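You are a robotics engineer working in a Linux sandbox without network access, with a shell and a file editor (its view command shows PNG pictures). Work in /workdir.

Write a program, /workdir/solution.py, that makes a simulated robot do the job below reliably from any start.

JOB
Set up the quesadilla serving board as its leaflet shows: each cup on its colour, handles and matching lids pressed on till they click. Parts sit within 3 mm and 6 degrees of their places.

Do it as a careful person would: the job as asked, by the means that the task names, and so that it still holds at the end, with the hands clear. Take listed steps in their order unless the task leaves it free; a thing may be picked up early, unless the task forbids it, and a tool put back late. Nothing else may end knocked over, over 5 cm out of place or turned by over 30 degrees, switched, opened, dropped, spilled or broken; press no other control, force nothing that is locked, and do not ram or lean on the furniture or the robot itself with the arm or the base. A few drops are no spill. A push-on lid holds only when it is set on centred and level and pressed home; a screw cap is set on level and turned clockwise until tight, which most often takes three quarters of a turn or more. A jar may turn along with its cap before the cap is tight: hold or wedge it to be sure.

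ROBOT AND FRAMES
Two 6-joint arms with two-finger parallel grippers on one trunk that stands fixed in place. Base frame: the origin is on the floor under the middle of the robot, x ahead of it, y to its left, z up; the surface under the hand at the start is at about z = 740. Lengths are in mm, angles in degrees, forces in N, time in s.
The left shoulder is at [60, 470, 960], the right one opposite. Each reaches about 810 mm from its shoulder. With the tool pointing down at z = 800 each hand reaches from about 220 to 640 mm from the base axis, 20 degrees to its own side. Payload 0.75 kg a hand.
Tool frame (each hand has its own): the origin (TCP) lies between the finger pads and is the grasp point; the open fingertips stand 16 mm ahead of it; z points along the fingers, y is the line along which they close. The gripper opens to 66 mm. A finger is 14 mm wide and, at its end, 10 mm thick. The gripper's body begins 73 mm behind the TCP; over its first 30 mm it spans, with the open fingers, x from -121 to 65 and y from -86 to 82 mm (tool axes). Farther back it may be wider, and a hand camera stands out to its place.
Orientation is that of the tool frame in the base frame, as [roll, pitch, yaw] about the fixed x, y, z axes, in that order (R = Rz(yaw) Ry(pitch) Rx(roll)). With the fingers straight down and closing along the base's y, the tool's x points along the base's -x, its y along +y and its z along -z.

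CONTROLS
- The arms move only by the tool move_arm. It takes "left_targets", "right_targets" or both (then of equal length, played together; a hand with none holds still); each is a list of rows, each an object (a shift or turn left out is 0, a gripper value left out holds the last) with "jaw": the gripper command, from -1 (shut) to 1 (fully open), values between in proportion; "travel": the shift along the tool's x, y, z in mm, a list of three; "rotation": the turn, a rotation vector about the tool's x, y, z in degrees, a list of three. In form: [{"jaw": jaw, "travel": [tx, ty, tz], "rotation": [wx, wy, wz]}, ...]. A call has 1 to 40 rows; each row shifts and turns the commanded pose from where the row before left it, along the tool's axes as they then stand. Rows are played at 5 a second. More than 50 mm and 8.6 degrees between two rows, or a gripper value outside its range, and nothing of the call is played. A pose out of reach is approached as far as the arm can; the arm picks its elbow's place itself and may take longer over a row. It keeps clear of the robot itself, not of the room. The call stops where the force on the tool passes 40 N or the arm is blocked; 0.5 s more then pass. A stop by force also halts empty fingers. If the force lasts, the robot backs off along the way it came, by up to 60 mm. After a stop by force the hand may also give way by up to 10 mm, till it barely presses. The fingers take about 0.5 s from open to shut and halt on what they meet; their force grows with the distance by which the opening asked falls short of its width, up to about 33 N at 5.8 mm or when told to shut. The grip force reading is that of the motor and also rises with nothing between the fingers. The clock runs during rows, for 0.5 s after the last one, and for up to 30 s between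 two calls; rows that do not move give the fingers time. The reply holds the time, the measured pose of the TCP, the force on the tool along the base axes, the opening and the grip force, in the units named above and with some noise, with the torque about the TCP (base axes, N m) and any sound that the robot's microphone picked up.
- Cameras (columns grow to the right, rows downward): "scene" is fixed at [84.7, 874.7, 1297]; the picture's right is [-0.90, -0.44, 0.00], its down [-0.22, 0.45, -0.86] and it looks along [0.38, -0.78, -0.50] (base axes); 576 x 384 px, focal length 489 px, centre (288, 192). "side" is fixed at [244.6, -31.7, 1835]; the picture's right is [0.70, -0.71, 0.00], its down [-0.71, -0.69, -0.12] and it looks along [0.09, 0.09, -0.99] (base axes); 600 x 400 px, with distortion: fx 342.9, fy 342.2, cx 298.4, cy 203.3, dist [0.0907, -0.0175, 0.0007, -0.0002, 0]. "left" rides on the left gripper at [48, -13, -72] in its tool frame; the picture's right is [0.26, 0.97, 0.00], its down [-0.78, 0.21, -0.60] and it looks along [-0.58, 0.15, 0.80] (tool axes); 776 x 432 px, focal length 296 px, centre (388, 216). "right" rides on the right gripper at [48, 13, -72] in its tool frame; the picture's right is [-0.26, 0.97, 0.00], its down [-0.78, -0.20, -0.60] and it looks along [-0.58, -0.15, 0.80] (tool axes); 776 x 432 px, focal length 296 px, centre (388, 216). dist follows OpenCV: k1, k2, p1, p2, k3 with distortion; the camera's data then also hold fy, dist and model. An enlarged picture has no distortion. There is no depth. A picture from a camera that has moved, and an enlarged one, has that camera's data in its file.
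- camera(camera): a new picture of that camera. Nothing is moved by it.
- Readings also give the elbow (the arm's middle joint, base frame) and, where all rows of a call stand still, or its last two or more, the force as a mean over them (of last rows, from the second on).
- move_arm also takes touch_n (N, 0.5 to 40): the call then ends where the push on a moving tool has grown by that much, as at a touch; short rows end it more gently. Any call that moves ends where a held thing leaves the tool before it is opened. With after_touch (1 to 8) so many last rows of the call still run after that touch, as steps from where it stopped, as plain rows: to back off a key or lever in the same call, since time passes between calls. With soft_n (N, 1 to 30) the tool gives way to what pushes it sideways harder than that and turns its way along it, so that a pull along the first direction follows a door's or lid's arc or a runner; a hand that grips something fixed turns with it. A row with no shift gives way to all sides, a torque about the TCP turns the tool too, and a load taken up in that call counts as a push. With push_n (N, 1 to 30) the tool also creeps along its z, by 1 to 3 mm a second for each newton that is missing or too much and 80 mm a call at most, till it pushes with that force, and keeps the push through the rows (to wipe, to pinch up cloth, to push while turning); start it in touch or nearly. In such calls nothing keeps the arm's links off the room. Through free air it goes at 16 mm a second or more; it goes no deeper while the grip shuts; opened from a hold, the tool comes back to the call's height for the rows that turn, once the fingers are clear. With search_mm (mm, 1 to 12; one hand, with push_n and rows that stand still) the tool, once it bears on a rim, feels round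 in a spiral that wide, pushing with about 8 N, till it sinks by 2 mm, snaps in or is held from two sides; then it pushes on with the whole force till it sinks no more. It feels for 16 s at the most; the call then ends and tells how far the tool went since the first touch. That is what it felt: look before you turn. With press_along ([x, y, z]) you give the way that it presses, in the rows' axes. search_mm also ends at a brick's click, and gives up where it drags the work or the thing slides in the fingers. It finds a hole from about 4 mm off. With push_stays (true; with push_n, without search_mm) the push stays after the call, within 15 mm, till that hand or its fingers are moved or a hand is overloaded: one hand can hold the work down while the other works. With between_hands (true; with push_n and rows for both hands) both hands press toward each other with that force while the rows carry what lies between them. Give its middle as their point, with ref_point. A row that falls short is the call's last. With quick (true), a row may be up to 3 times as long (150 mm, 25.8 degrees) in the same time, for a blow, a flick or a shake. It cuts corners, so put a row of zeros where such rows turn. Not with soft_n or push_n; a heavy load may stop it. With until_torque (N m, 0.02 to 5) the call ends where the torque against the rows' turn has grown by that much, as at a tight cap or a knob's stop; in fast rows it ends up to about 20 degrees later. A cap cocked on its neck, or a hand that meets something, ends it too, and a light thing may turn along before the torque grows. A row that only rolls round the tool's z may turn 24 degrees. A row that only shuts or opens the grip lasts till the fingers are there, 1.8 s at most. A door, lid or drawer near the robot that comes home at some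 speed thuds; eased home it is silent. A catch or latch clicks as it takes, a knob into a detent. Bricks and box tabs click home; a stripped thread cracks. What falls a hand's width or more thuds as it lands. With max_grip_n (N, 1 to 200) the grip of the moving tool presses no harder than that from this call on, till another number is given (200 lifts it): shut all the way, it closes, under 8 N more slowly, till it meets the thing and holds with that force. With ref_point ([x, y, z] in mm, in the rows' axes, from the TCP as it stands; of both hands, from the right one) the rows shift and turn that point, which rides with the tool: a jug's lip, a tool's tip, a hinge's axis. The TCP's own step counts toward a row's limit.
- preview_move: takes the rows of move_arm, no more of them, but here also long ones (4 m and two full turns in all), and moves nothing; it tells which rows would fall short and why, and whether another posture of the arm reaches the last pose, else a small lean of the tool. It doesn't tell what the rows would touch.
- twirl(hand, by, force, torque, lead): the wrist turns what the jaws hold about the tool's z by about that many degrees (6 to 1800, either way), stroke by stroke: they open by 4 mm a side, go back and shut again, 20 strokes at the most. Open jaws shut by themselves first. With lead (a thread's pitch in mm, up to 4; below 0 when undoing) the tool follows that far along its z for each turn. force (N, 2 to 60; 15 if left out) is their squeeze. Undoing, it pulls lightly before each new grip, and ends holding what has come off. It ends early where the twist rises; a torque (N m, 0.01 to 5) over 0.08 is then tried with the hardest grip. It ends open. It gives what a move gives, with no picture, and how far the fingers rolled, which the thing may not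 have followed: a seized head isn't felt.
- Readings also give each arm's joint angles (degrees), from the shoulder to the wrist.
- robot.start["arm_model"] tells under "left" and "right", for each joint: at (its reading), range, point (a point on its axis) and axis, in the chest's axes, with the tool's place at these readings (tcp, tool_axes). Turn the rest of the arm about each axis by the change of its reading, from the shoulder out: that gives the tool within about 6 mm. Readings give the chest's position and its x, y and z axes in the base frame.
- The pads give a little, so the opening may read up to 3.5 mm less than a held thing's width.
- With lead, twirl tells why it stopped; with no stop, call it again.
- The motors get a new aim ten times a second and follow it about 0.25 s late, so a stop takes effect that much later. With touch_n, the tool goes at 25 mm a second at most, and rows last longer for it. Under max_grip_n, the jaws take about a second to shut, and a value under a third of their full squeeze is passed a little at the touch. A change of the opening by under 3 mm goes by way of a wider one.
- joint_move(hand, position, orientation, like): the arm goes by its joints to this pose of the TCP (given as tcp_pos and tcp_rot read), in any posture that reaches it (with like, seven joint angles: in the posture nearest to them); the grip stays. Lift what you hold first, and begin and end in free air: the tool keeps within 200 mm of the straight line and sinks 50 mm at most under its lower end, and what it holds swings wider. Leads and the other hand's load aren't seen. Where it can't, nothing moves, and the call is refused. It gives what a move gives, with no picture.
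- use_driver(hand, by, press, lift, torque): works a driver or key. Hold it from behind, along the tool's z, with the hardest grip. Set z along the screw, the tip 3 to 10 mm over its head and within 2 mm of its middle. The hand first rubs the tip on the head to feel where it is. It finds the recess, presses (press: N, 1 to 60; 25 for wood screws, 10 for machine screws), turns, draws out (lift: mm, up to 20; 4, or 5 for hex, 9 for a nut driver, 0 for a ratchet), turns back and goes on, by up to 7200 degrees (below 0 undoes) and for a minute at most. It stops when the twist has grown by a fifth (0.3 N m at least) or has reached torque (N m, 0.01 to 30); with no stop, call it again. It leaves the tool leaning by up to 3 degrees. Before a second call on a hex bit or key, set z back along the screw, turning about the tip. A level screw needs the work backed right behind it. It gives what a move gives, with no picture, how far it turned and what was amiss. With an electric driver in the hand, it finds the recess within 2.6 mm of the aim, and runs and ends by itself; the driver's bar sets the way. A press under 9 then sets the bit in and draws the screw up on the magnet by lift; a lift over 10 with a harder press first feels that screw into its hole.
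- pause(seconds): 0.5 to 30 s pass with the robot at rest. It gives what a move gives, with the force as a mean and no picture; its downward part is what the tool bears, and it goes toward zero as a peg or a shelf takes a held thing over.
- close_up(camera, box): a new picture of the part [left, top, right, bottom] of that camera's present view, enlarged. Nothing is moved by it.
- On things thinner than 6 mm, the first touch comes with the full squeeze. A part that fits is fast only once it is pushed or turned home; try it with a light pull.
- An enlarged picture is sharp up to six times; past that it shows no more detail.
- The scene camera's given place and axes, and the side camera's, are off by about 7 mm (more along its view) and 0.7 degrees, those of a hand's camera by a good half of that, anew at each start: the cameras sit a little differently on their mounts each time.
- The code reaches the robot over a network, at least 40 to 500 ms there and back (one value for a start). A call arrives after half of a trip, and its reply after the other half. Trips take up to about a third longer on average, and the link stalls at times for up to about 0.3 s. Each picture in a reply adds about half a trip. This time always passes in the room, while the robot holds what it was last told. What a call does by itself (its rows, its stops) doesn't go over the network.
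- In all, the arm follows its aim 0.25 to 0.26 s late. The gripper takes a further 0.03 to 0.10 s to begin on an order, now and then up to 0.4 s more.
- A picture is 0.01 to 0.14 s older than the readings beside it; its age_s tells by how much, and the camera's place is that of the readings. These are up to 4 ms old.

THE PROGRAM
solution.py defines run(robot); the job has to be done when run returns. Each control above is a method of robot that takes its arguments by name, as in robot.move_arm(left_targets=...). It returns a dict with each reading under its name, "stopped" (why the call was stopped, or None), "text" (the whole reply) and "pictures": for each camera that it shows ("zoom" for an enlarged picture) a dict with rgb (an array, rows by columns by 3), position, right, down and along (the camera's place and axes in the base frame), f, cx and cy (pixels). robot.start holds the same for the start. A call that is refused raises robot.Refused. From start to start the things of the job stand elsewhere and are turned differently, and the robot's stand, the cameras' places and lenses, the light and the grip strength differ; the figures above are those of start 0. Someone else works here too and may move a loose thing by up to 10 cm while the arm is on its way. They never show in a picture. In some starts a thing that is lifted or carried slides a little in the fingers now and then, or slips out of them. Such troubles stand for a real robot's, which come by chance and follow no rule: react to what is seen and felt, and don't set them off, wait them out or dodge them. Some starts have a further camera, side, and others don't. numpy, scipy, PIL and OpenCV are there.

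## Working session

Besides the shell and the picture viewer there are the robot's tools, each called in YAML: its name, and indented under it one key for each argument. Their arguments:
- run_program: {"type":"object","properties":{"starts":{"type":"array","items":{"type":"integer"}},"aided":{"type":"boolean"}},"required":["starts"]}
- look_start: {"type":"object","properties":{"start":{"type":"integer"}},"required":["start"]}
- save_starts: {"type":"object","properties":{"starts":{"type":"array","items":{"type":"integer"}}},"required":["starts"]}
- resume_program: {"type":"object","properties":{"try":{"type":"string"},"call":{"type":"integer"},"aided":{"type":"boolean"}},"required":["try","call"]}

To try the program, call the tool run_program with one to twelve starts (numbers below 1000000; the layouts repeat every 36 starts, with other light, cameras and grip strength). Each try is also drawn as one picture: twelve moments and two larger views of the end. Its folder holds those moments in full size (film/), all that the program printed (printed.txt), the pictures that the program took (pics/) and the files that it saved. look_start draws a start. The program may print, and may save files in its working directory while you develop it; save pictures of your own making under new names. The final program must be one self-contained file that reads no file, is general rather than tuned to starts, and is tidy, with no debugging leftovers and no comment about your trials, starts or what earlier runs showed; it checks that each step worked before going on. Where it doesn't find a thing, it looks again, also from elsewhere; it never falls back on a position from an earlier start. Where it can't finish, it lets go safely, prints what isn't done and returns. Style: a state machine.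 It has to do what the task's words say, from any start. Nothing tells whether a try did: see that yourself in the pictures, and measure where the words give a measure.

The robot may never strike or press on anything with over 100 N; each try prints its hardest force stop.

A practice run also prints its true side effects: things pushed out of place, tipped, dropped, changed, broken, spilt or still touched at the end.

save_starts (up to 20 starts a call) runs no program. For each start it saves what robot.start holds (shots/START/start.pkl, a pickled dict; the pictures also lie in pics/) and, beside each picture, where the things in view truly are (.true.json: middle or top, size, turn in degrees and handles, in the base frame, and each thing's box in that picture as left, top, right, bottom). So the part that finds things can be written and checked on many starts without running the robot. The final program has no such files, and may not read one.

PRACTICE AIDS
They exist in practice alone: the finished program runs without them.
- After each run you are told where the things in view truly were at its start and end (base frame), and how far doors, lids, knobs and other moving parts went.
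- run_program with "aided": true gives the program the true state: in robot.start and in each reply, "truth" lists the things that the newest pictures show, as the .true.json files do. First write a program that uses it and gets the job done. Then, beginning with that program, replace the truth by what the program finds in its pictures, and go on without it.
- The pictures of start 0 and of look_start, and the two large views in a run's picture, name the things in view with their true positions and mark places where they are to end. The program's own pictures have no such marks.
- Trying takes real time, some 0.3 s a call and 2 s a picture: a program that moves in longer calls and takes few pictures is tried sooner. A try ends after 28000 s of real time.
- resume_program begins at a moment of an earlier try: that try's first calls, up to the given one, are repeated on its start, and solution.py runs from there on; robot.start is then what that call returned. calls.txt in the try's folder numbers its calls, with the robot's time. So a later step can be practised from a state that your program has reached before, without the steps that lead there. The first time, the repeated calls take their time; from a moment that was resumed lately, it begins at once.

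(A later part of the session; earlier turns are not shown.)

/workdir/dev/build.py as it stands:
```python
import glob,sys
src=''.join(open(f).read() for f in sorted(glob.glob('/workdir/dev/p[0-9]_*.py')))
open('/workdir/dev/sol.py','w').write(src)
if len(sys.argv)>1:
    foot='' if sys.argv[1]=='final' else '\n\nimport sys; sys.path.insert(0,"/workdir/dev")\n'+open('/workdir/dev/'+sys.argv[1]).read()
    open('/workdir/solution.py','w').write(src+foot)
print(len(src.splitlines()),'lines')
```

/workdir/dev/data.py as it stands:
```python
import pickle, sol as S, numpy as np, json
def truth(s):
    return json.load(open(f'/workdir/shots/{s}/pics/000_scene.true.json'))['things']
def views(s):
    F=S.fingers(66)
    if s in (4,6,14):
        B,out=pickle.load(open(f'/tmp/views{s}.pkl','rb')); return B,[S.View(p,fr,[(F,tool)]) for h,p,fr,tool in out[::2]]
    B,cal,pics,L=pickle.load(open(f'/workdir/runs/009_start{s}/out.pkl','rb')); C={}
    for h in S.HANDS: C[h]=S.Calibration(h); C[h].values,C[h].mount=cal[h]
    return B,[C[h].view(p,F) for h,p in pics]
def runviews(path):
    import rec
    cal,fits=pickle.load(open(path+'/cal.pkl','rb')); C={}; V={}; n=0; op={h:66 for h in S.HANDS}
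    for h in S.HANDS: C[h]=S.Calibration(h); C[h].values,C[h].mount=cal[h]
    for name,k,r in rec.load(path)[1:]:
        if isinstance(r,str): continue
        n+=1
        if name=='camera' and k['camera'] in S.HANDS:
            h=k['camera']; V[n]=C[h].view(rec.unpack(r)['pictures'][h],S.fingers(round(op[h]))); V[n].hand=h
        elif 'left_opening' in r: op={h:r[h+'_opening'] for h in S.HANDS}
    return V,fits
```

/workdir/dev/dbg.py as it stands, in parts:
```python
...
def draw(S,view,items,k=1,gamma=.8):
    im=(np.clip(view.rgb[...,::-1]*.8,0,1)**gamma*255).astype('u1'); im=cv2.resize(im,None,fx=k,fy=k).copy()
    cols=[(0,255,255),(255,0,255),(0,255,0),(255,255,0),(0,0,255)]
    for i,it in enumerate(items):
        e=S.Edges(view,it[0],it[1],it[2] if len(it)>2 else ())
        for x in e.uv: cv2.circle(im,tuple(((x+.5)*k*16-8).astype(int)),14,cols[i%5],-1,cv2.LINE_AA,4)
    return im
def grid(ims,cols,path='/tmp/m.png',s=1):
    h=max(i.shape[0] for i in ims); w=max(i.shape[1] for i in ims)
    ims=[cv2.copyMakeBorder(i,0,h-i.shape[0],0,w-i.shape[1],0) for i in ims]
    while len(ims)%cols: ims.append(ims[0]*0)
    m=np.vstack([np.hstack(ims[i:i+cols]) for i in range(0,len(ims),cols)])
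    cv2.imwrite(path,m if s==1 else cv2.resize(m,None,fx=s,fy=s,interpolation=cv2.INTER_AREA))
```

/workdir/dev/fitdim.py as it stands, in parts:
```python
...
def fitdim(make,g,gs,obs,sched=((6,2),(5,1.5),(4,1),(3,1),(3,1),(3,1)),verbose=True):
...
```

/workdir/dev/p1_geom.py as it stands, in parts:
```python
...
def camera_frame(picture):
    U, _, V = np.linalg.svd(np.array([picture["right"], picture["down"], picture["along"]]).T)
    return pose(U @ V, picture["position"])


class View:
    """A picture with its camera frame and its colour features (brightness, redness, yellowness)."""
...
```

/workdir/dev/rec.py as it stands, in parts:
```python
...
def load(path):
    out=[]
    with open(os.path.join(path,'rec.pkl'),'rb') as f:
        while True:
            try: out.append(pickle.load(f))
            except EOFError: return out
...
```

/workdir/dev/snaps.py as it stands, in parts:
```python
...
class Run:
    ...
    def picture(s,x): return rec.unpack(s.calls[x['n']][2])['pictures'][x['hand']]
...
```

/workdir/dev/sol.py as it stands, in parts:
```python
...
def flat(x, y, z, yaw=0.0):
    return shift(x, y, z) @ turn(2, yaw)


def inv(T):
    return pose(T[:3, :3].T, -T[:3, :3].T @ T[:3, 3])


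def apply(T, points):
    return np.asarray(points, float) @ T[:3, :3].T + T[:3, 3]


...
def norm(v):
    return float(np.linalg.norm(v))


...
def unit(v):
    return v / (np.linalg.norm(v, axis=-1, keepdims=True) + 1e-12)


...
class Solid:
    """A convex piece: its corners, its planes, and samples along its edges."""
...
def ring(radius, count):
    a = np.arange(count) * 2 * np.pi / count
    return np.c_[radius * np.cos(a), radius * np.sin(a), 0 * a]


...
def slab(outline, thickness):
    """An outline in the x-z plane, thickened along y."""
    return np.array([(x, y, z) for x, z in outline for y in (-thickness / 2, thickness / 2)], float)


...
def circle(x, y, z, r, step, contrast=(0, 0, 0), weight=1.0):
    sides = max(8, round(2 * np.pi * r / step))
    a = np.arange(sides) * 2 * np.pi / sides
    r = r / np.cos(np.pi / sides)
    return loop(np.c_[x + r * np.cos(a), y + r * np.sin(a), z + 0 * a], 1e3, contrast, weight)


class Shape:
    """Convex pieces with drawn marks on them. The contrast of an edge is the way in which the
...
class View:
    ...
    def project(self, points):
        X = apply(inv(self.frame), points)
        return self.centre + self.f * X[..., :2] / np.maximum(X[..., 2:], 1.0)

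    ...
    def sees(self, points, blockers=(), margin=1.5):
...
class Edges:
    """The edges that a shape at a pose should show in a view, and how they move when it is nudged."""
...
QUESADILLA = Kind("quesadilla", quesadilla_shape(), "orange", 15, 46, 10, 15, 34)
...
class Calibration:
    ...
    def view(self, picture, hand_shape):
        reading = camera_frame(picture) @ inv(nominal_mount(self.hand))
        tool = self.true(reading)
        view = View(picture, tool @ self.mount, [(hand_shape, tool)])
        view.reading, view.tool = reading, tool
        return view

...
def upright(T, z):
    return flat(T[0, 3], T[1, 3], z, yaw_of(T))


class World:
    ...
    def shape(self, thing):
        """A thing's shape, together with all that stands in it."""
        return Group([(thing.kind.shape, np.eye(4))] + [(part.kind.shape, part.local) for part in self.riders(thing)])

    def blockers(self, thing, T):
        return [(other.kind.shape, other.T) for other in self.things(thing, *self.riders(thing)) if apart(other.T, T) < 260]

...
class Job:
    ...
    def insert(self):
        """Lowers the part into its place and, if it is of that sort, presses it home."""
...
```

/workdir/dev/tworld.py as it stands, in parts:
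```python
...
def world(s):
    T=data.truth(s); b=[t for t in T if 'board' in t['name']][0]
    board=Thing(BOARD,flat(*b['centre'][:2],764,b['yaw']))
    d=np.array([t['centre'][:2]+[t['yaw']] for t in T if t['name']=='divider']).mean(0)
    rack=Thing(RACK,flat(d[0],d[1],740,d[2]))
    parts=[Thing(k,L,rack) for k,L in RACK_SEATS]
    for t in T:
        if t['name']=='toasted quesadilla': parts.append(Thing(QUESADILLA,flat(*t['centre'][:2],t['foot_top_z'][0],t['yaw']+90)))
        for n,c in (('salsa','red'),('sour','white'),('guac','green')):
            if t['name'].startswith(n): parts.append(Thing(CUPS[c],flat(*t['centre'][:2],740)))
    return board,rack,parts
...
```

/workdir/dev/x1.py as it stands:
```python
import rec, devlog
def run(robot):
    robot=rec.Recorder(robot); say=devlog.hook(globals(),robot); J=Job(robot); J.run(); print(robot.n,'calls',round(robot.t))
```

View /workdir/start0/pics/000_scene.png

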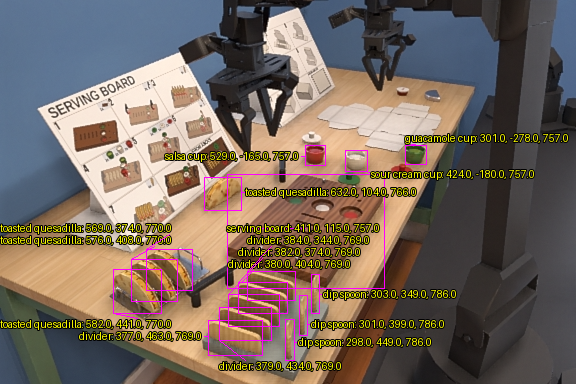

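```bash
cd /workdir/runs/013_start9; grep -n -e '=====' -e 'quesadilla' log.txt | tail -70 | cut -c1-200; ls film
```

```text
890:665 fit 265 quesadilla sup 0.77 seen 89 share 0.47 d [ 0.8 -0.0 -0.1  0.0 -0.6 -0.2] at [426.0  56.1 779.3]
901:672 fit 268 quesadilla sup 0.90 seen 100 share 0.58 d [-3.3 -0.8 -1.1  0.1 -0.1  0.4] at [421.9  56.5 763.3]
902:672 ===== quesadilla from [619.6 287.2 741.2] to [-39.5   0.0]  left cost 2.2 lean 8 tip 0
904:674 fit 269 quesadilla sup 0.82 seen 130 share 0.73 d [-0.6 -0.1 -2.5 -0.3 -0.0  0.8] at [620.2 287.2 739.5]
906:676 fit 270 quesadilla sup 0.81 seen 132 share 0.75 d [-0.9  0.5 -2.5 -0.1  0.0 -0.4] at [621.0 286.6 739.5]
915:684 fit 271 quesadilla sup 0.76 seen 85 share 0.46 d [ 2.2  0.9 -2.2  0.3 -1.5  0.2] at [622.7 286.6 783.6]
916:684 fit 272 quesadilla sup 0.81 seen 86 share 0.47 d [ 2.7  0.9 -2.6  0.1 -2.0 -0.0] at [623.2 286.5 783.3]
919:686 fit 273 quesadilla sup 0.68 seen 86 share 0.47 d [ 1.1 -0.2 -3.5 -0.0 -0.8 -0.5] at [423.4  86.9 836.8]
920:686 fit 274 quesadilla sup 0.71 seen 89 share 0.48 d [ 1.8 -0.1 -4.4 -0.2 -2.2 -0.5] at [422.7  86.8 835.9]
923:688 fit 276 quesadilla sup 0.80 seen 90 share 0.48 d [ 0.8 -0.0 -0.7 -0.3 -0.4 -0.1] at [423.5  86.1 808.0]
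924:688 fit 277 quesadilla sup 0.80 seen 90 share 0.48 d [ 0.9 -0.0 -0.8 -0.3  0.0 -0.1] at [423.4  86.1 807.9]
930:692 fit 279 quesadilla sup 0.83 seen 89 share 0.48 d [-0.5  0.1 -0.7 -0.1  0.3  0.2] at [426.4  84.3 776.0]
931:692 fit 280 quesadilla sup 0.82 seen 88 share 0.47 d [-0.5  0.1 -0.8 -0.2 -0.3  0.3] at [426.4  84.3 775.8]
944:703 fit 282 quesadilla sup 0.81 seen 87 share 0.47 d [-0.2  0.0 -0.0  0.1 -0.0  0.1] at [427.4  86.4 842.9]
945:703 fit 283 quesadilla sup 0.82 seen 87 share 0.47 d [-0.1  0.0 -0.0  0.1 -1.5  0.0] at [427.5  86.4 842.9]
948:705 fit 285 quesadilla sup 0.83 seen 87 share 0.47 d [-0.0 -0.0  0.2  0.0 -0.0  0.0] at [424.9  85.9 809.5]
949:705 fit 286 quesadilla sup 0.82 seen 87 share 0.47 d [-0.1 -0.0  0.2  0.0  0.1  0.0] at [424.9  85.9 809.5]
956:710 fit 288 quesadilla sup 0.69 seen 64 share 0.36 d [-0.4  0.8 -1.0  0.8  0.1  0.4] at [424.7  84.3 775.9]
957:710 fit 289 quesadilla sup 0.71 seen 64 share 0.36 d [-0.1  0.9 -1.2  0.8  1.7  0.3] at [425.0  84.4 775.6]
970:721 fit 291 quesadilla sup 0.81 seen 87 share 0.47 d [ 0.4 -0.8  0.7 -0.7 -0.3 -0.3] at [424.7  87.1 847.9]
971:721 fit 292 quesadilla sup 0.81 seen 89 share 0.48 d [ 0.5 -0.8  0.8 -0.7 -0.3 -0.3] at [424.8  87.1 848.0]
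974:723 fit 294 quesadilla sup 0.82 seen 87 share 0.47 d [-0.0 -0.0  0.2 -0.0  0.0  0.0] at [423.6  87.1 809.9]
975:723 fit 295 quesadilla sup 0.82 seen 87 share 0.47 d [-0.1 -0.0  0.2 -0.0  0.1  0.0] at [423.6  87.1 809.9]
982:728 fit 297 quesadilla sup 0.67 seen 88 share 0.47 d [-0.3  0.0 -0.6 -0.0  0.0  0.0] at [424.5  84.8 775.9]
983:728 fit 298 quesadilla sup 0.67 seen 63 share 0.35 d [-0.0  0.9 -1.3  0.8 -2.5  0.2] at [424.8  85.7 775.3]
996:739 fit 300 quesadilla sup 0.73 seen 93 share 0.49 d [ 2.0 -0.4 -6.5  0.6 -1.1 -0.0] at [426.3  87.0 836.2]
997:739 fit 301 quesadilla sup 0.84 seen 96 share 0.51 d [ 3.5 -0.2 -8.7  0.0 -1.5 -0.3] at [427.8  87.1 833.9]
1000:741 fit 303 quesadilla sup 0.82 seen 94 share 0.50 d [-0.0  0.0 -0.1  0.0  0.1 -0.0] at [425.6  86.2 808.5]
1001:741 fit 304 quesadilla sup 0.85 seen 95 share 0.50 d [-0.0  0.0 -0.2  0.0  0.3 -0.0] at [425.7  86.2 808.5]
1007:745 fit 306 quesadilla sup 0.81 seen 94 share 0.50 d [ 0.1  0.1 -0.2  0.0 -0.1  0.1] at [425.7  85.4 777.6]
1008:745 fit 307 quesadilla sup 0.81 seen 95 share 0.52 d [ 0.3  0.0 -0.2 -0.0 -0.9 -0.0] at [425.9  85.4 777.6]
1021:754 fit 310 quesadilla sup 0.87 seen 92 share 0.54 d [-3.5  0.4 -0.7  0.3 -0.2  0.7] at [422.0  86.8 763.8]
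1022:754 ===== quesadilla from [619.9 248.8 741.5] to [-68.5   0.0]  left cost 2.4 lean 16 tip 0
1024:756 fit 311 quesadilla sup 0.79 seen 114 share 0.66 d [ 4.1 -3.3 -1.5 -0.1 -0.0  4.2] at [616.4 252.7 740.5]
1026:758 fit 312 quesadilla sup 0.80 seen 125 share 0.73 d [-1.1 -0.1 -2.4 -0.1  0.0 -0.2] at [617.5 252.7 739.6]
1034:765 fit 313 quesadilla sup 0.73 seen 81 share 0.45 d [ 1.7  1.3 -2.7  0.6 -1.2  0.0] at [620.2 253.9 780.5]
1035:765 fit 314 quesadilla sup 0.75 seen 81 share 0.45 d [ 2.0  1.3 -3.0  0.5 -1.7 -0.0] at [620.5 253.9 780.1]
1038:767 fit 315 quesadilla sup 0.76 seen 81 share 0.45 d [ 1.0 -0.1 -0.2 -0.2 -0.7 -0.1] at [428.7 113.5 848.5]
1039:767 fit 316 quesadilla sup 0.76 seen 81 share 0.45 d [ 1.1 -0.1 -0.3 -0.2 -1.2 -0.1] at [428.8 113.5 848.4]
1042:769 fit 318 quesadilla sup 0.79 seen 81 share 0.45 d [ 0.0 -0.0 -0.1 -0.1 -0.2 -0.1] at [428.4 116.2 809.2]
1043:769 fit 319 quesadilla sup 0.79 seen 81 share 0.45 d [ 0.0 -0.0 -0.1 -0.1 -0.6 -0.1] at [428.4 116.2 809.2]
1049:773 fit 321 quesadilla sup 0.75 seen 79 share 0.44 d [-0.0 -0.0 -0.4 -0.1 -0.1  0.0] at [425.8 117.1 776.0]
1050:773 fit 322 quesadilla sup 0.75 seen 80 share 0.44 d [ 1.3 -0.1  0.4  0.0 -3.5 -0.5] at [427.1 117.0 776.9]
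1061:780 fit 325 quesadilla sup 0.83 seen 80 share 0.49 d [-3.2 -0.7 -1.1  1.2  0.2  0.3] at [422.0 114.5 763.0]
1062:780 ===== quesadilla from [666.4  64.5 739.3] to [-97.5   0.0]  left cost 17.6 lean 32 tip 30
1064:782 fit 326 quesadilla sup 0.68 seen 122 share 0.70 d [-0.2  0.0 -6.1 -0.1 -0.0  0.3] at [666.2  64.4 735.9]
1066:784 fit 327 quesadilla sup 0.69 seen 125 share 0.75 d [ 1.2  0.0 -5.6 -0.1 -0.0  0.3] at [667.4  64.7 736.4]
1072:788 !! GRASP: the fingers missed the quesadilla
1081:798 spot quesadilla 0.43(665,64,9) 0.29(639,67,167) 0.29(803,134,60) 0.27(799,171,157) 0.26(684,70,15) 0.23(761,10,147) 0.23(789,267,38)
1085:802 spot quesadilla 0.28(251,0,-2) 0.19(581,50,5)
1089:806 spot quesadilla 0.48(665,63,8) 0.37(681,70,18) 0.35(639,62,-1) 0.35(808,145,67) 0.28(768,42,166) 0.27(809,165,12) 0.24(775,258,13)
1093:810 spot quesadilla 0.20(341,451,1) 0.16(214,203,46)
1097:814 spot quesadilla 0.45(666,64,7) 0.33(672,72,23) 0.32(635,69,156) 0.29(769,35,150) 0.26(773,11,116) 0.25(501,448,0) 0.21(694,78,36)
1102:818 spot quesadilla 0.43(660,79,3) 0.42(632,446,0) 0.33(570,548,90) 0.32(359,565,89) 0.30(357,516,89) 0.30(571,491,91) 0.29(665,489,91)
1107:822 spot quesadilla 0.35(367,727,88) 0.34(543,758,89) 0.27(583,778,0) 0.25(368,601,88) 0.25(624,769,148) 0.25(568,769,30) 0.25(638,496,-1)
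1112:827 spot quesadilla 0.24(288,-369,89) 0.21(227,-400,89) 0.11(235,-373,69) 0.10(205,-381,144) 0.09(249,-383,27) 0.08(259,-413,153) 0.08(250,-378,29)
1116:831 spot quesadilla 0.44(669,62,12) 0.38(758,0,84) 0.30(652,53,32) 0.26(777,61,86) 0.25(685,57,162) 0.25(770,6,85) 0.22(782,35,58)
1121:835 spot quesadilla 
1126:839 spot quesadilla 
1130:843 spot quesadilla 0.14(596,40,24) 0.14(574,34,22)
1134:847 spot quesadilla 0.40(666,60,13) 0.30(686,58,-8) 0.28(813,152,52) 0.25(823,7,0) 0.24(767,37,18) 0.20(646,53,26) 0.20(766,-2,27)
1138:851 spot quesadilla 0.40(226,-368,88) 0.22(226,-395,88) 0.10(225,-431,89) 0.10(245,-391,-4) 0.08(248,-382,26) 0.08(254,-411,150) 0.08(213,-401,69)
1142:855 spot quesadilla 0.47(671,67,10) 0.44(670,63,12) 0.33(761,-1,63) 0.30(652,52,31) 0.26(777,61,86) 0.23(801,58,29) 0.23(817,54,5)
1147:859 spot quesadilla 
1152:863 spot quesadilla 
1157:868 spot quesadilla 0.17(340,451,2) 0.17(214,203,46)
1161:872 spot quesadilla 0.45(665,65,6) 0.31(637,69,160) 0.30(765,36,150) 0.29(674,71,24) 0.22(762,10,141) 0.22(694,78,36) 0.20(618,79,142)
1166:876 spot quesadilla 0.45(633,447,0) 0.42(659,80,3) 0.33(588,549,88) 0.31(359,560,89) 0.29(665,489,90) 0.28(588,491,90) 0.27(359,581,89)
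1171:880 spot quesadilla 0.35(544,758,89) 0.29(332,739,88) 0.28(368,577,89) 0.27(638,496,-1) 0.25(667,532,104) 0.25(583,779,169) 0.23(567,770,33)
1174:880 !! Not done: a quesadilla is not in its place.
00_0s.png
01_44s.png
02_93s.png
03_192s.png
04_289s.png
05_419s.png
06_584s.png
07_807s.png
08_1079s.png
09_1332s.png
10_1565s.png
11_1796s.png
```

View /workdir/runs/013_start9/film.png

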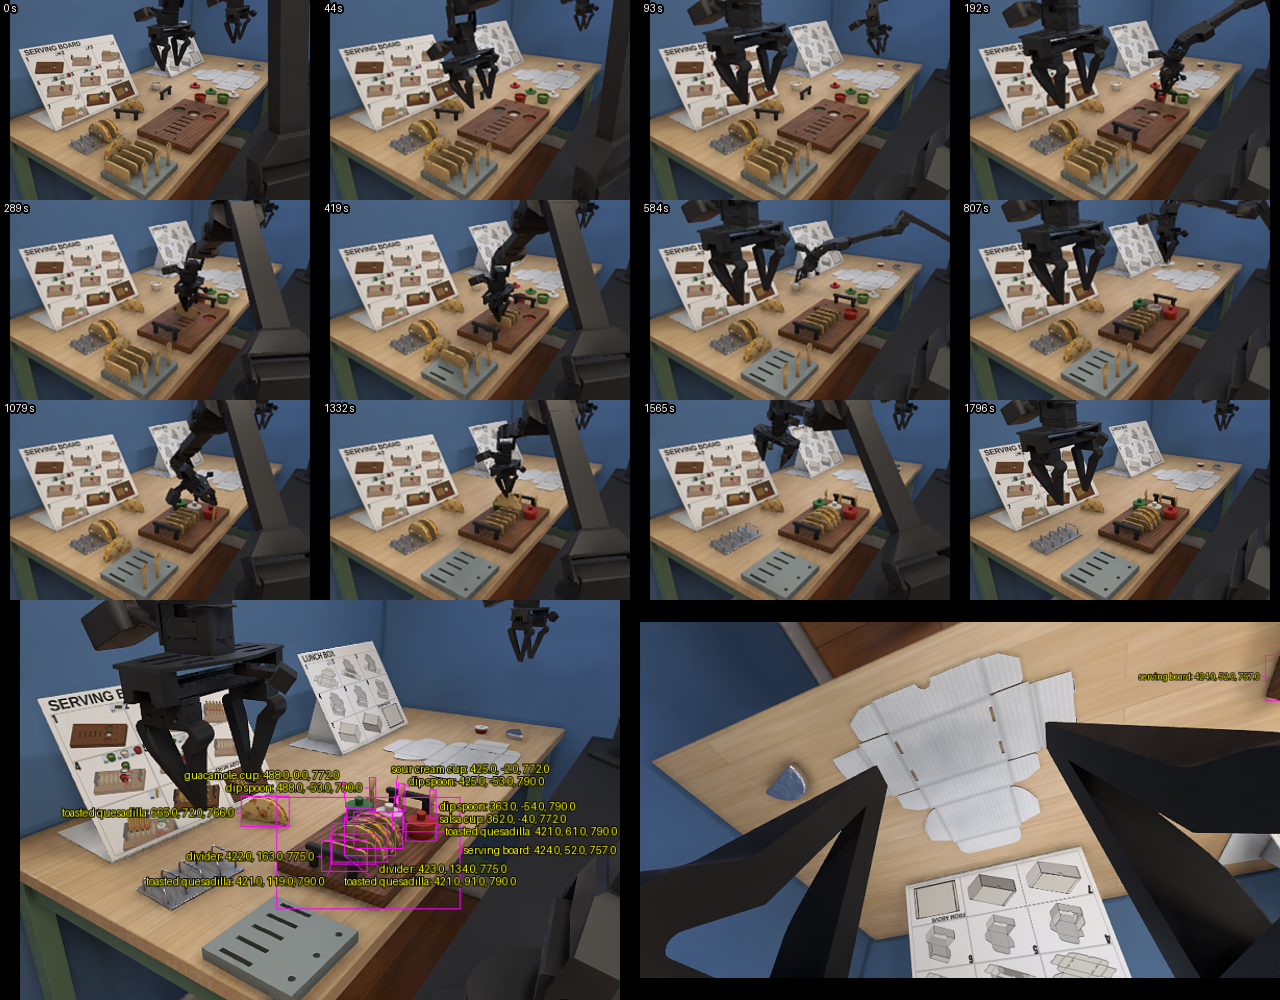

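```bash
cd /workdir/dev; cat dbg.py; cat > q1.py <<'E'
import sol as S, snaps, numpy as np, cv2, dbg
R=snaps.Run('/workdir/runs/013_start9')
ims=[]
def crop(x,T,size=150,z=3):
    v=R.view(x); rgb=R.picture(x)['rgb'][...,::-1]
    c=v.project(S.apply(T,[[0,0,26]]))[0]
    M=np.array([[z,0,-c[0]*z+size*z/2*1.4],[0,z,-c[1]*z+size*z/2]])
    im=cv2.warpAffine(rgb,M,(int(size*z*1.4),size*z),flags=cv2.INTER_CUBIC)
    e=S.Edges(v,S.QUESADILLA.shape,T,())
    for u in e.uv: cv2.circle(im,tuple(np.rint(M@np.r_[u,1]).astype(int)),1,(255,0,0),-1)
    cv2.putText(im,str(x['n']),(5,20),0,.6,(0,255,0),2)
    return im
import json,data
T=[t for t in data.truth(9) if 'quesadilla' in t['name']]
for t in T: print(t)
P=[S.flat(*t['centre'][:2],t['foot_top_z'][0],t['yaw']+90) for t in T]
for x in R.snaps[:26]:
    v=R.view(x)
    for i,p in enumerate(P):
        if v.sees(S.apply(p,S.QUESADILLA.shape.corners)).mean()>.9: print(x['n'],i,S.norm(v.eye-p[:3,3]).__round__(),S.unit(S.apply(S.inv(p),v.eye)).round(2))
E
python q1.py
```

```text
import numpy as np, cv2
def draw(S,view,items,k=1,gamma=.8):
    im=(np.clip(view.rgb[...,::-1]*.8,0,1)**gamma*255).astype('u1'); im=cv2.resize(im,None,fx=k,fy=k).copy()
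    cols=[(0,255,255),(255,0,255),(0,255,0),(255,255,0),(0,0,255)]
    for i,it in enumerate(items):
        e=S.Edges(view,it[0],it[1],it[2] if len(it)>2 else ())
        for x in e.uv: cv2.circle(im,tuple(((x+.5)*k*16-8).astype(int)),14,cols[i%5],-1,cv2.LINE_AA,4)
    return im
def grid(ims,cols,path='/tmp/m.png',s=1):
    h=max(i.shape[0] for i in ims); w=max(i.shape[1] for i in ims)
    ims=[cv2.copyMakeBorder(i,0,h-i.shape[0],0,w-i.shape[1],0) for i in ims]
    while len(ims)%cols: ims.append(ims[0]*0)
    m=np.vstack([np.hstack(ims[i:i+cols]) for i in range(0,len(ims),cols)])
    cv2.imwrite(path,m if s==1 else cv2.resize(m,None,fx=s,fy=s,interpolation=cv2.INTER_AREA))
{'name': 'toasted quesadilla', 'centre': [504.0, 329.0, 766.0], 'size': [15.0, 103.0, 52.0], 'yaw': 176.0, 'tilt': 0, 'foot_top_z': [740.0, 791.0], 'box': [179, 263, 234, 311]}
{'name': 'toasted quesadilla', 'centre': [664.0, 73.0, 766.0], 'size': [15.0, 103.0, 52.0], 'yaw': 102.0, 'tilt': 0, 'foot_top_z': [740.0, 791.0], 'box': [212, 189, 258, 217]}
{'name': 'toasted quesadilla', 'centre': [616.0, 294.0, 770.0], 'size': [15.0, 103.0, 52.0], 'yaw': -95.0, 'tilt': 0, 'foot_top_z': [744.0, 795.0], 'box': [150, 233, 196, 274]}
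{'name': 'toasted quesadilla', 'centre': [614.0, 260.0, 770.0], 'size': [15.0, 103.0, 52.0], 'yaw': -95.0, 'tilt': 0, 'foot_top_z': [744.0, 795.0], 'box': [168, 226, 211, 265]}
5 0 472 [ 0.64 -0.33  0.69]
5 1 473 [ 0.72 -0.08  0.69]
7 1 350 [ 0.69 -0.14  0.71]
11 0 398 [ 0.81 -0.21  0.54]
11 2 414 [-0.46 -0.73  0.51]
11 3 391 [-0.49 -0.68  0.54]
13 1 391 [ 0.84 -0.13  0.53]
21 0 300 [-0.02 -0.07  1.  ]
21 2 326 [-0.41  0.09  0.91]
23 0 345 [ 0.06 -0.49  0.87]
23 2 410 [-0.69  0.    0.72]
23 3 412 [-0.69  0.09  0.72]
28 1 464 [0.74 0.02 0.67]
30 0 439 [ 0.82 -0.19  0.54]
30 1 371 [0.76 0.11 0.64]
32 2 475 [-0.48 -0.77  0.42]
32 3 450 [-0.5  -0.74  0.44]
36 1 394 [ 0.84 -0.07  0.53]
38 1 355 [0.83 0.06 0.55]
38 2 429 [-0.49 -0.75  0.45]
38 3 405 [-0.52 -0.71  0.48]
63 0 254 [ 0.64 -0.57  0.52]
```

```bash
cd /workdir/dev; cat > q1.py <<'E'
import sol as S, snaps, numpy as np, cv2, dbg
R=snaps.Run('/workdir/runs/013_start9')
def crop(x,T,size=110,z=3,dots=False):
    v=R.view(x); rgb=R.picture(x)['rgb'][...,::-1]
    c=v.project(S.apply(T,[[0,0,26]]))[0]
    M=np.array([[z,0,-c[0]*z+size*z/2*1.3],[0,z,-c[1]*z+size*z/2]])
    im=cv2.warpAffine(rgb,M,(int(size*z*1.3),size*z),flags=cv2.INTER_CUBIC)
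    if dots:
      e=S.Edges(v,S.QUESADILLA.shape,T,())
      for u in e.uv: cv2.circle(im,tuple(np.rint(M@np.r_[u,1]).astype(int)),1,(255,0,0),-1)
    cv2.putText(im,str(x['n']),(5,20),0,.6,(0,255,0),2)
    return im
import json,data
T=[t for t in data.truth(9) if 'quesadilla' in t['name']]
P=[S.flat(*t['centre'][:2],t['foot_top_z'][0],t['yaw']+90) for t in T]
ims=[crop(R.by[n],P[i],dots=d) for d in (0,1) for n,i in ((21,0),(23,0),(63,0))]
ims+=[crop(R.by[n],P[i],size=330,z=1,dots=d) for d in (0,1) for n,i in ((674,2),(758,3),(784,1))]
dbg.grid(ims,3)
E
python q1.py
```

```text
(no output)
```

View /tmp/m.png

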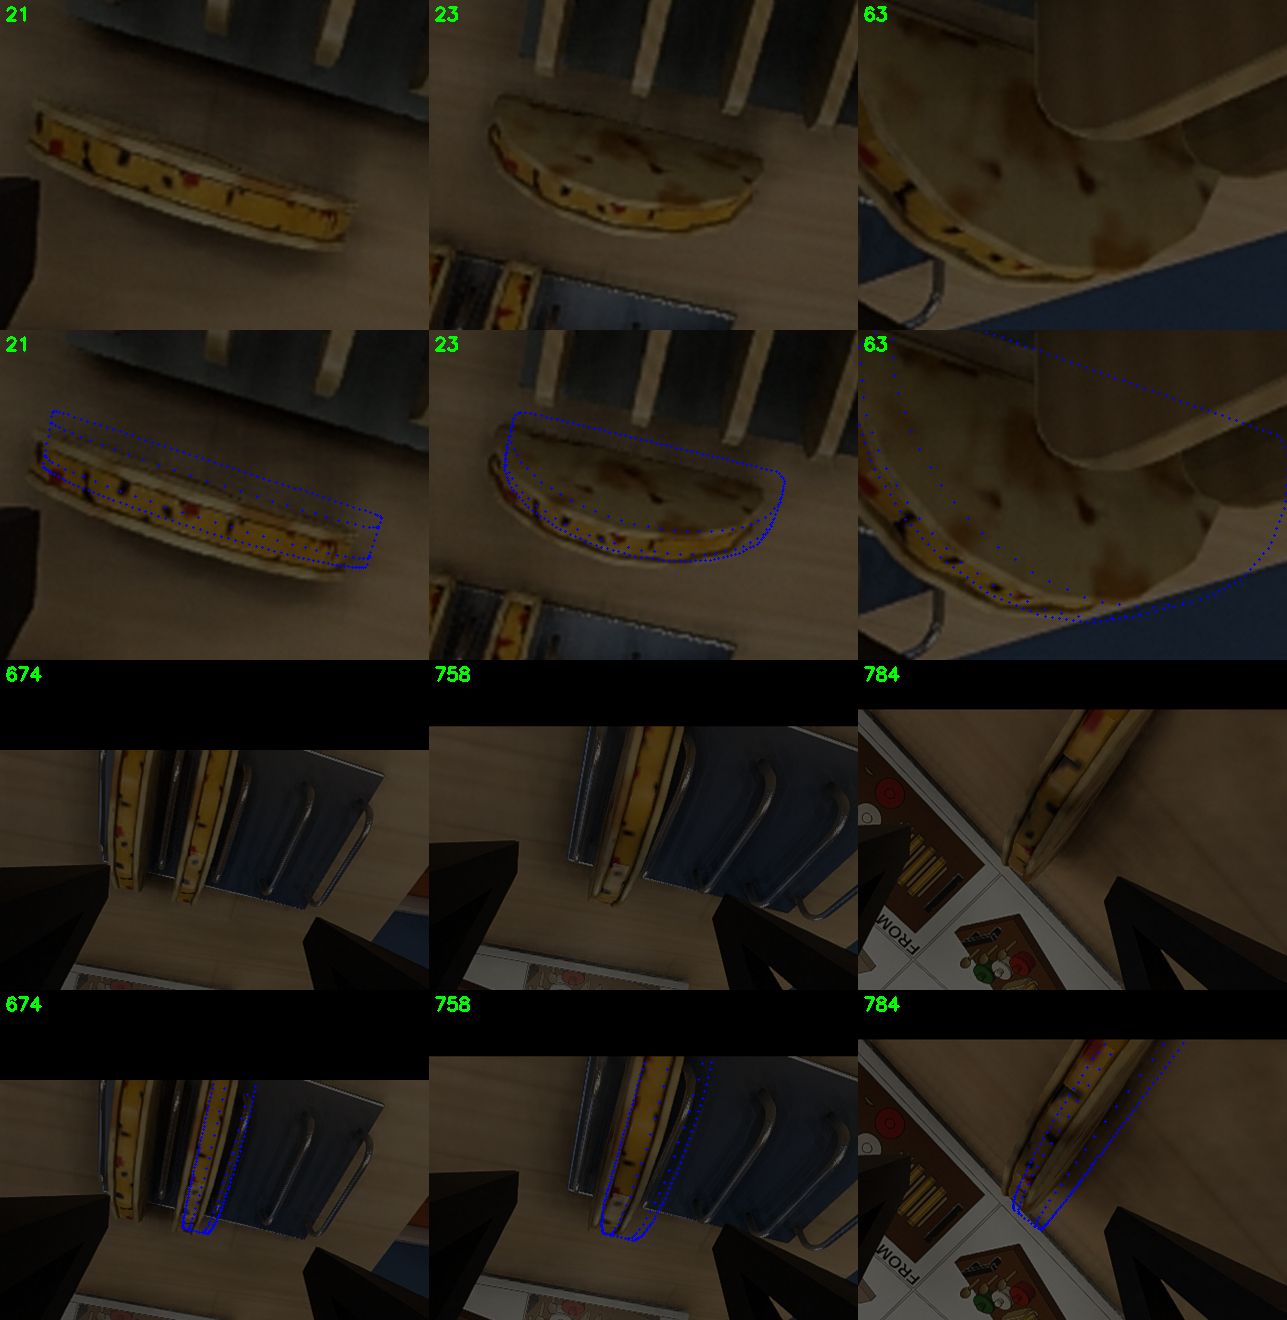

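```bash
cd /workdir/dev; cat > q2.py <<'E'
import sol as S, snaps, numpy as np, cv2, dbg
from fitdim import fitdim
from sol import *
np.set_printoptions(suppress=True,precision=1,linewidth=200)
R=snaps.Run('/workdir/runs/013_start9')
def make(g,arg):
    arc = ring(1, 32)[:17, :2] * (g['a'], g['b']-g['c']) + (0, g['c'])
    arc2 = ring(1, 32)[:17, :2] * (g['a']-g['r'], g['b']-g['c']-g['r']) + (0, g['c'])
    filling = [np.r_[a[0] + t * (b - a)[0], side * g['f'], a[1] + t * (b - a)[1], np.insert(unit(b - a), 1, 0), 0, -side, 0, 0, 0, 1, 1]
               for side in (1, -1) for a, b in zip(arc2, arc2[1:]) for t in (1 / 6, 3 / 6, 5 / 6)]
    s=Shape([Solid(slab(list(arc) + [(g['a']-1, 0), (1-g['a'], 0)], 2*g['t']))], [np.array(filling)], crease=0)
    return s
obs=[]
def idx(n): return R.by[n]['part']
def add(ns,part,z):
    W,allt=R.world(R.by[ns[0]]); t=allt[part]
    vs=[(R.view(R.by[n]),0) for n in ns]
    obs.append(dict(views=vs,T=upright(t.T,z),sigma=[3,3,.7,0,0,2],blockers=W.blockers(t,t.T),ns=ns))
for x in R.snaps:
    if x['part']>=0 and x['things'][x['part']][0]=='quesadilla': print(x['n'],x['state'],x['part'],end=' | ')
print()
qs=[x for x in R.snaps if x['part']>=0 and x['things'][x['part']][0]=='quesadilla' and x['state']=='APPROACH']
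for i in range(0,len(qs),2):
    a,b=qs[i],qs[i+1]; z=744 if 600<a['things'][a['part']][1][0,3]<630 else 740
    add([b['n'],a['n']],a['part'],z)
obs[0]['views']+=[(R.view(R.by[n]),0) for n in (21,23)]
obs[0]['ns']+=[21,23]
for x in R.snaps:
    if x['part']>=0 and x['things'][x['part']][0]=='quesadilla' and x['state']=='CHECK':
        add([x['n']],x['part'],764); obs[-1]['sigma']=[4,2,.7,0,0,2]
g=fitdim(make,dict(a=50,b=50,c=1,t=7.3,f=4.7,r=0),dict(a=2,b=2,c=3,t=1,f=1),obs)
ims=[]
for o in obs:
    print(o['ns'],o['fit'][:3,3],o['d'])
    for (v,_),n in zip(o['views'],o['ns']):
        k=2 if n>100 else 4
        im=dbg.draw(S,v,[(make(g,0),o['fit'],o['blockers'])],k=k); c=(v.project(apply(o['fit'],[[0,0,30]]))[0]*k).astype(int)
        im=cv2.copyMakeBorder(im,300,300,300,300,0); ims.append(im[c[1]+300-150:c[1]+300+260,c[0]+300-210:c[0]+300+210])
dbg.grid(ims[:12],4,s=.8)
E
python q2.py
```

```text
648 APPROACH 20 | 650 APPROACH 20 | 657 GRASP 20 | 659 ALIGN 20 | 661 ALIGN 20 | 665 INSERT 20 | 672 CHECK 20 | 674 APPROACH 18 | 676 APPROACH 18 | 684 GRASP 18 | 686 ALIGN 18 | 688 ALIGN 18 | 692 INSERT 18 | 699 SEARCH 18 | 701 SEARCH 18 | 703 ALIGN 18 | 705 ALIGN 18 | 710 INSERT 18 | 717 SEARCH 18 | 719 SEARCH 18 | 721 ALIGN 18 | 723 ALIGN 18 | 728 INSERT 18 | 735 SEARCH 18 | 737 SEARCH 18 | 739 ALIGN 18 | 741 ALIGN 18 | 745 INSERT 18 | 754 CHECK 18 | 756 APPROACH 19 | 758 APPROACH 19 | 765 GRASP 19 | 767 ALIGN 19 | 769 ALIGN 19 | 773 INSERT 19 | 780 CHECK 19 | 782 APPROACH 21 | 784 APPROACH 21 | 
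{'a': 50.14, 'b': 47.22, 'c': 5.32, 't': 6.79, 'f': 4.9} rms 1.74 in 0.78
{'a': 50.35, 'b': 47.11, 'c': 4.01, 't': 7.21, 'f': 4.89} rms 1.10 in 0.75
{'a': 50.7, 'b': 47.61, 'c': 1.24, 't': 7.48, 'f': 4.8} rms 0.54 in 0.79
{'a': 51.15, 'b': 47.74, 'c': -0.08, 't': 7.5, 'f': 4.81} rms 0.42 in 0.79
{'a': 51.21, 'b': 47.69, 'c': -0.46, 't': 7.5, 'f': 4.81} rms 0.41 in 0.80
{'a': 51.16, 'b': 47.72, 'c': -0.28, 't': 7.49, 'f': 4.81} rms 0.41 in 0.80
sd {'a': 0.21, 'b': 0.45, 'c': 0.56, 't': 0.04, 'f': 0.03}
[650, 648, 21, 23] [510.2 322.8 739.9] [-2.  -0.2 -0.1 -0.  -0.  -0.3]
[676, 674] [622.  286.7 742.9] [-1.9  0.4 -1.1 -0.   0.  -0.5]
[758, 756] [617.8 252.5 743.9] [-1.4  0.  -0.1 -0.   0.  -0.3]
[784, 782] [667.1  64.7 740.1] [1.  0.1 0.1 0.  0.  0.5]
[672] [423.5  56.8 764.3] [-1.2  0.2  0.3  0.  -0.   0.3]
[754] [424.2  87.  764.3] [-1.1  1.2  0.3  0.  -0.   0.5]
[780] [424.9 113.9 764.2] [-0.3 -1.1  0.2  0.  -0.   0.1]
```

View /tmp/m.png

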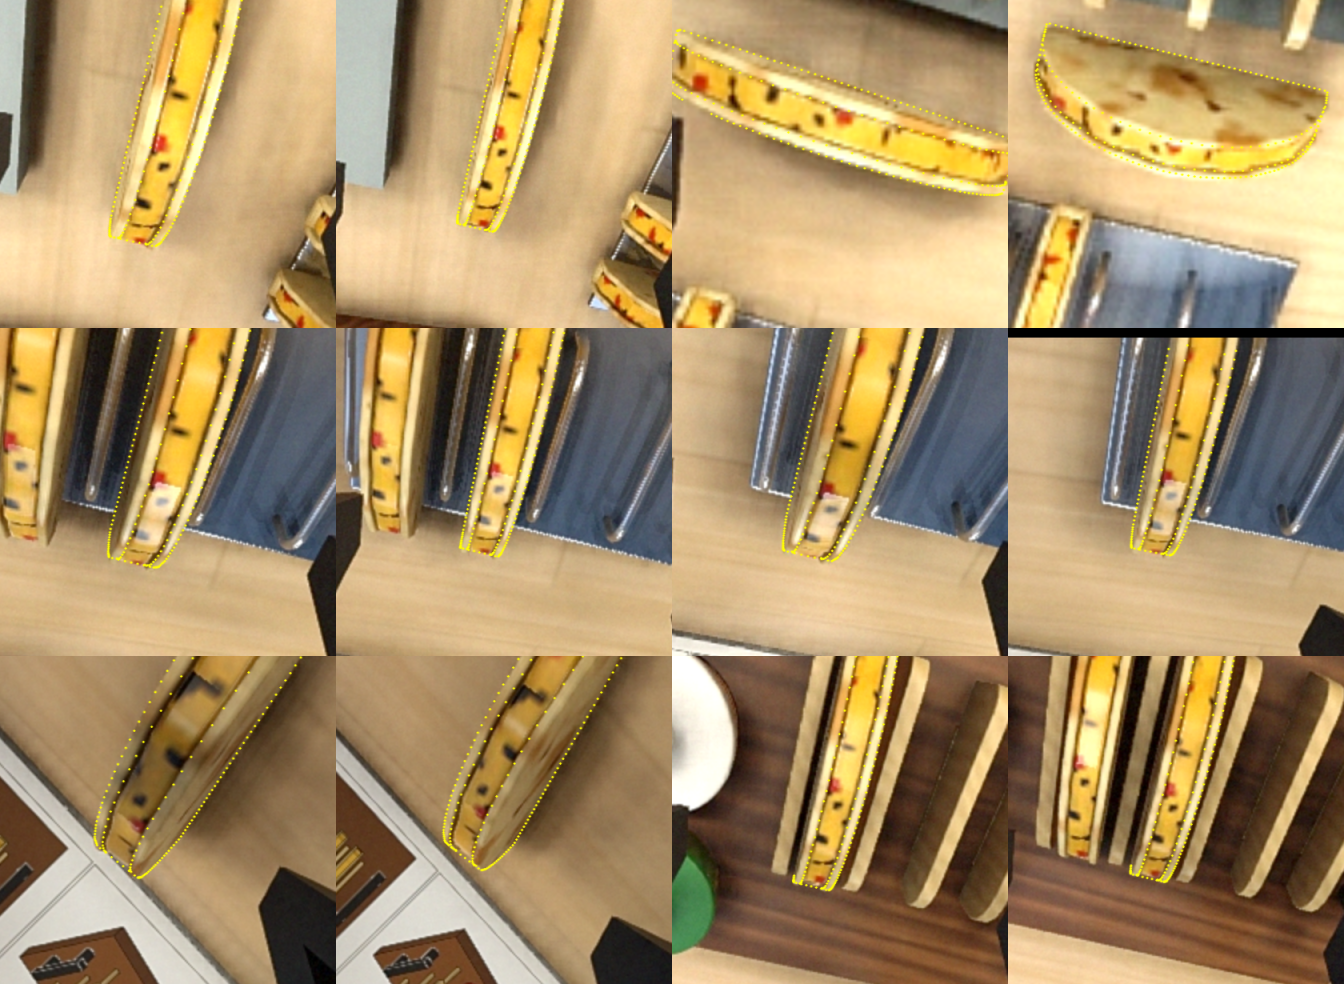

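```bash
cd /workdir/dev; cat > /workdir/solution.py <<'E'
import numpy as np, pickle
def run(robot):
    T=robot.start['truth']; T=T['things'] if isinstance(T,dict) and 'things' in T else T
    p=robot.start['pictures']['scene']; out=[]
    if isinstance(T,dict): T=T['scene']
    for t in T:
        if 'quesadilla' in t['name']:
            X=np.array(t['centre'])-p['position']; u=p['cx']+p['f']*X@p['right']/(X@p['along']); v=p['cy']+p['f']*X@p['down']/(X@p['along'])
            r=robot.close_up(camera='scene',box=[u-54,v-36,u+54,v+36]); out.append((t,r['pictures']['zoom']))
    pickle.dump(out,open('z.pkl','wb'))
E
python - <<'E'
import data
for s in range(20):
    print(s,[(int(t['centre'][0]),int(t['centre'][1]),int(t['yaw']),t['foot_top_z'][0],t['size']) for t in data.truth(s) if 'quesadilla' in t['name']])
E
```

```text
0 [(582, 441, -100, 744.0, [15.0, 103.0, 52.0]), (576, 408, -100, 744.0, [15.0, 103.0, 52.0]), (569, 374, -100, 744.0, [15.0, 103.0, 52.0]), (632, 104, 169, 740.0, [15.0, 103.0, 52.0])]
1 [(465, 224, 0, 740.0, [15.0, 103.0, 52.0]), (591, 87, 87, 740.0, [15.0, 103.0, 52.0]), (556, 182, -93, 744.0, [15.0, 103.0, 52.0]), (554, 148, -93, 744.0, [15.0, 103.0, 52.0])]
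2 [(586, 220, -93, 744.0, [15.0, 103.0, 52.0]), (528, -11, 1, 740.0, [15.0, 103.0, 52.0]), (496, 162, 4, 740.0, [15.0, 103.0, 52.0]), (581, 118, -93, 744.0, [15.0, 103.0, 52.0])]
3 [(570, -40, -28, 740.0, [15.0, 103.0, 52.0]), (663, 225, -140, 740.0, [15.0, 103.0, 52.0]), (515, 173, -95, 744.0, [15.0, 103.0, 52.0]), (587, 60, -62, 740.0, [15.0, 103.0, 52.0])]
4 [(523, 439, -88, 744.0, [15.0, 103.0, 52.0]), (696, 416, 111, 740.0, [15.0, 103.0, 52.0]), (531, 234, 179, 740.0, [15.0, 103.0, 52.0]), (656, 228, -7, 740.0, [15.0, 103.0, 52.0])]
5 [(550, 386, -90, 744.0, [15.0, 103.0, 52.0]), (608, 196, 35, 740.0, [15.0, 103.0, 52.0]), (263, 160, 3, 740.0, [15.0, 103.0, 52.0]), (550, 284, -90, 744.0, [15.0, 103.0, 52.0])]
6 [(648, 121, -149, 740.0, [15.0, 103.0, 52.0]), (645, 284, -92, 744.0, [15.0, 103.0, 52.0]), (491, 287, 173, 740.0, [15.0, 103.0, 52.0]), (563, -66, 153, 740.0, [15.0, 103.0, 52.0])]
7 [(565, 441, -90, 744.0, [15.0, 103.0, 52.0]), (564, 407, -90, 744.0, [15.0, 103.0, 52.0]), (564, 373, -90, 744.0, [15.0, 103.0, 52.0]), (648, 362, -177, 740.0, [15.0, 103.0, 52.0])]
8 [(598, 438, 93, 740.0, [15.0, 103.0, 52.0]), (685, 321, -12, 740.0, [15.0, 103.0, 52.0]), (600, 318, -90, 744.0, [15.0, 103.0, 52.0]), (600, 284, -90, 744.0, [15.0, 103.0, 52.0])]
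9 [(504, 329, 176, 740.0, [15.0, 103.0, 52.0]), (664, 73, 102, 740.0, [15.0, 103.0, 52.0]), (616, 294, -95, 744.0, [15.0, 103.0, 52.0]), (614, 260, -95, 744.0, [15.0, 103.0, 52.0])]
10 [(534, 286, 97, 740.0, [15.0, 103.0, 52.0]), (589, 178, -88, 744.0, [15.0, 103.0, 52.0]), (590, 144, -88, 744.0, [15.0, 103.0, 52.0]), (591, 110, -88, 744.0, [15.0, 103.0, 52.0])]
11 [(590, 129, 163, 740.0, [15.0, 103.0, 52.0]), (544, 139, -2, 740.0, [15.0, 103.0, 52.0]), (477, 312, -175, 740.0, [15.0, 103.0, 52.0]), (641, 280, -7, 740.0, [15.0, 103.0, 52.0])]
12 [(685, 160, -11, 740.0, [15.0, 103.0, 52.0]), (550, 202, -90, 744.0, [15.0, 103.0, 52.0]), (625, -70, -172, 740.0, [15.0, 103.0, 52.0]), (550, 134, -90, 744.0, [15.0, 103.0, 52.0])]
13 [(539, 336, -80, 744.0, [15.0, 103.0, 52.0]), (664, 303, -174, 740.0, [15.0, 103.0, 52.0]), (551, 269, -80, 744.0, [15.0, 103.0, 52.0]), (580, 57, -64, 740.0, [15.0, 103.0, 52.0])]
14 [(581, 306, -86, 744.0, [15.0, 103.0, 52.0]), (584, 273, -86, 744.0, [15.0, 103.0, 52.0]), (518, 373, -78, 740.0, [15.0, 103.0, 52.0]), (589, 205, -86, 744.0, [15.0, 103.0, 52.0])]
15 [(643, 83, 179, 740.0, [15.0, 103.0, 52.0]), (529, 323, -85, 744.0, [15.0, 103.0, 52.0]), (664, 256, 172, 740.0, [15.0, 103.0, 52.0]), (611, 174, 85, 740.0, [15.0, 103.0, 52.0])]
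16 [(550, 336, -90, 744.0, [15.0, 103.0, 52.0]), (459, 337, 176, 740.0, [15.0, 103.0, 52.0]), (672, 329, 68, 740.0, [15.0, 103.0, 52.0]), (550, 234, -90, 744.0, [15.0, 103.0, 52.0])]
17 [(525, 342, -94, 744.0, [15.0, 103.0, 52.0]), (658, 328, -151, 740.0, [15.0, 103.0, 52.0]), (521, 274, -94, 744.0, [15.0, 103.0, 52.0]), (582, 72, -174, 740.0, [15.0, 103.0, 52.0])]
18 [(646, 179, 175, 740.0, [15.0, 103.0, 52.0]), (558, 90, 13, 740.0, [15.0, 103.0, 52.0]), (563, 228, -87, 744.0, [15.0, 103.0, 52.0]), (618, -92, 17, 740.0, [15.0, 103.0, 52.0])]
19 [(606, 196, -90, 744.0, [15.0, 103.0, 52.0]), (519, 189, 1, 740.0, [15.0, 103.0, 52.0]), (317, 150, -10, 740.0, [15.0, 103.0, 52.0]), (628, -86, 95, 740.0, [15.0, 103.0, 52.0])]
```

run_program:
  starts: [0]
  aided: true

```text
start 0: the program ran to its end; ended at 3 s after 4 calls; force stops 0; side effects: none; picture: runs/014_start0/film.png
truly, at the start (base frame, mm): serving board middle [411.0, 115.0, 757.0], turned -90.0 degrees; divider middle [377.0, 463.0, 769.0], turned -87.0 degrees; divider middle [379.0, 434.0, 769.0], turned -87.0 degrees; divider middle [380.0, 404.0, 769.0], turned -87.0 degrees; divider middle [382.0, 374.0, 769.0], turned -87.0 degrees; divider middle [384.0, 344.0, 769.0], turned -87.0 degrees; dip spoon middle [298.0, 449.0, 786.0], turned -87.0 degrees; dip spoon middle [301.0, 399.0, 786.0], turned -87.0 degrees; dip spoon middle [303.0, 349.0, 786.0], turned -87.0 degrees; toasted quesadilla middle [582.0, 441.0, 770.0], turned -100.0 degrees; toasted quesadilla middle [576.0, 408.0, 770.0], turned -100.0 degrees; toasted quesadilla middle [569.0, 374.0, 770.0], turned -100.0 degrees; toasted quesadilla middle [632.0, 104.0, 766.0], turned 169.0 degrees; salsa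 cup middle [529.0, -165.0, 757.0], turned -138.0 degrees; sour cream cup middle [424.0, -180.0, 757.0], turned 140.0 degrees; guacamole cup middle [301.0, -278.0, 757.0], turned 14.0 degrees
truly, at the end (base frame, mm): serving board middle [411.0, 115.0, 757.0], turned -90.0 degrees; divider middle [377.0, 463.0, 769.0], turned -87.0 degrees; divider middle [379.0, 434.0, 769.0], turned -87.0 degrees; divider middle [380.0, 404.0, 769.0], turned -87.0 degrees; divider middle [382.0, 374.0, 769.0], turned -87.0 degrees; divider middle [384.0, 344.0, 769.0], turned -87.0 degrees; dip spoon middle [298.0, 449.0, 786.0], turned -87.0 degrees; dip spoon middle [301.0, 399.0, 786.0], turned -87.0 degrees; dip spoon middle [303.0, 349.0, 786.0], turned -87.0 degrees; toasted quesadilla middle [582.0, 441.0, 770.0], turned -100.0 degrees; toasted quesadilla middle [576.0, 408.0, 770.0], turned -100.0 degrees; toasted quesadilla middle [569.0, 374.0, 770.0], turned -100.0 degrees; toasted quesadilla middle [632.0, 104.0, 766.0], turned 169.0 degrees; salsa cup middle [529.0, -165.0, 757.0], turned -138.0 degrees; sour cream cup middle [424.0, -180.0, 757.0], turned 140.0 degrees; guacamole cup middle [301.0, -278.0, 757.0], turned 14.0 degrees
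```

```bash
cd /workdir/dev; python build.py x1.py; python - <<'E'
import pickle,cv2,dbg,numpy as np,sol as S
Z=pickle.load(open('/workdir/runs/014_start0/z.pkl','rb')); ims=[]
for t,p in Z:
    v=S.View(p,S.camera_frame(p)); T=S.flat(*t['centre'][:2],t['foot_top_z'][0],t['yaw']+90)
    print(p['rgb'].shape,S.unit(S.apply(S.inv(T),v.eye)))
    ims.append(dbg.draw(S,v,[]))
dbg.grid(ims,2)
E
```

```text
1542 lines
(384, 576, 3) [-0.65632714  0.39579668  0.64232366]
(384, 576, 3) [-0.64584083  0.42794385  0.63226077]
(384, 576, 3) [-0.63400002  0.45984858  0.6217582 ]
(384, 576, 3) [-0.59436092 -0.62370093  0.50767337]
```

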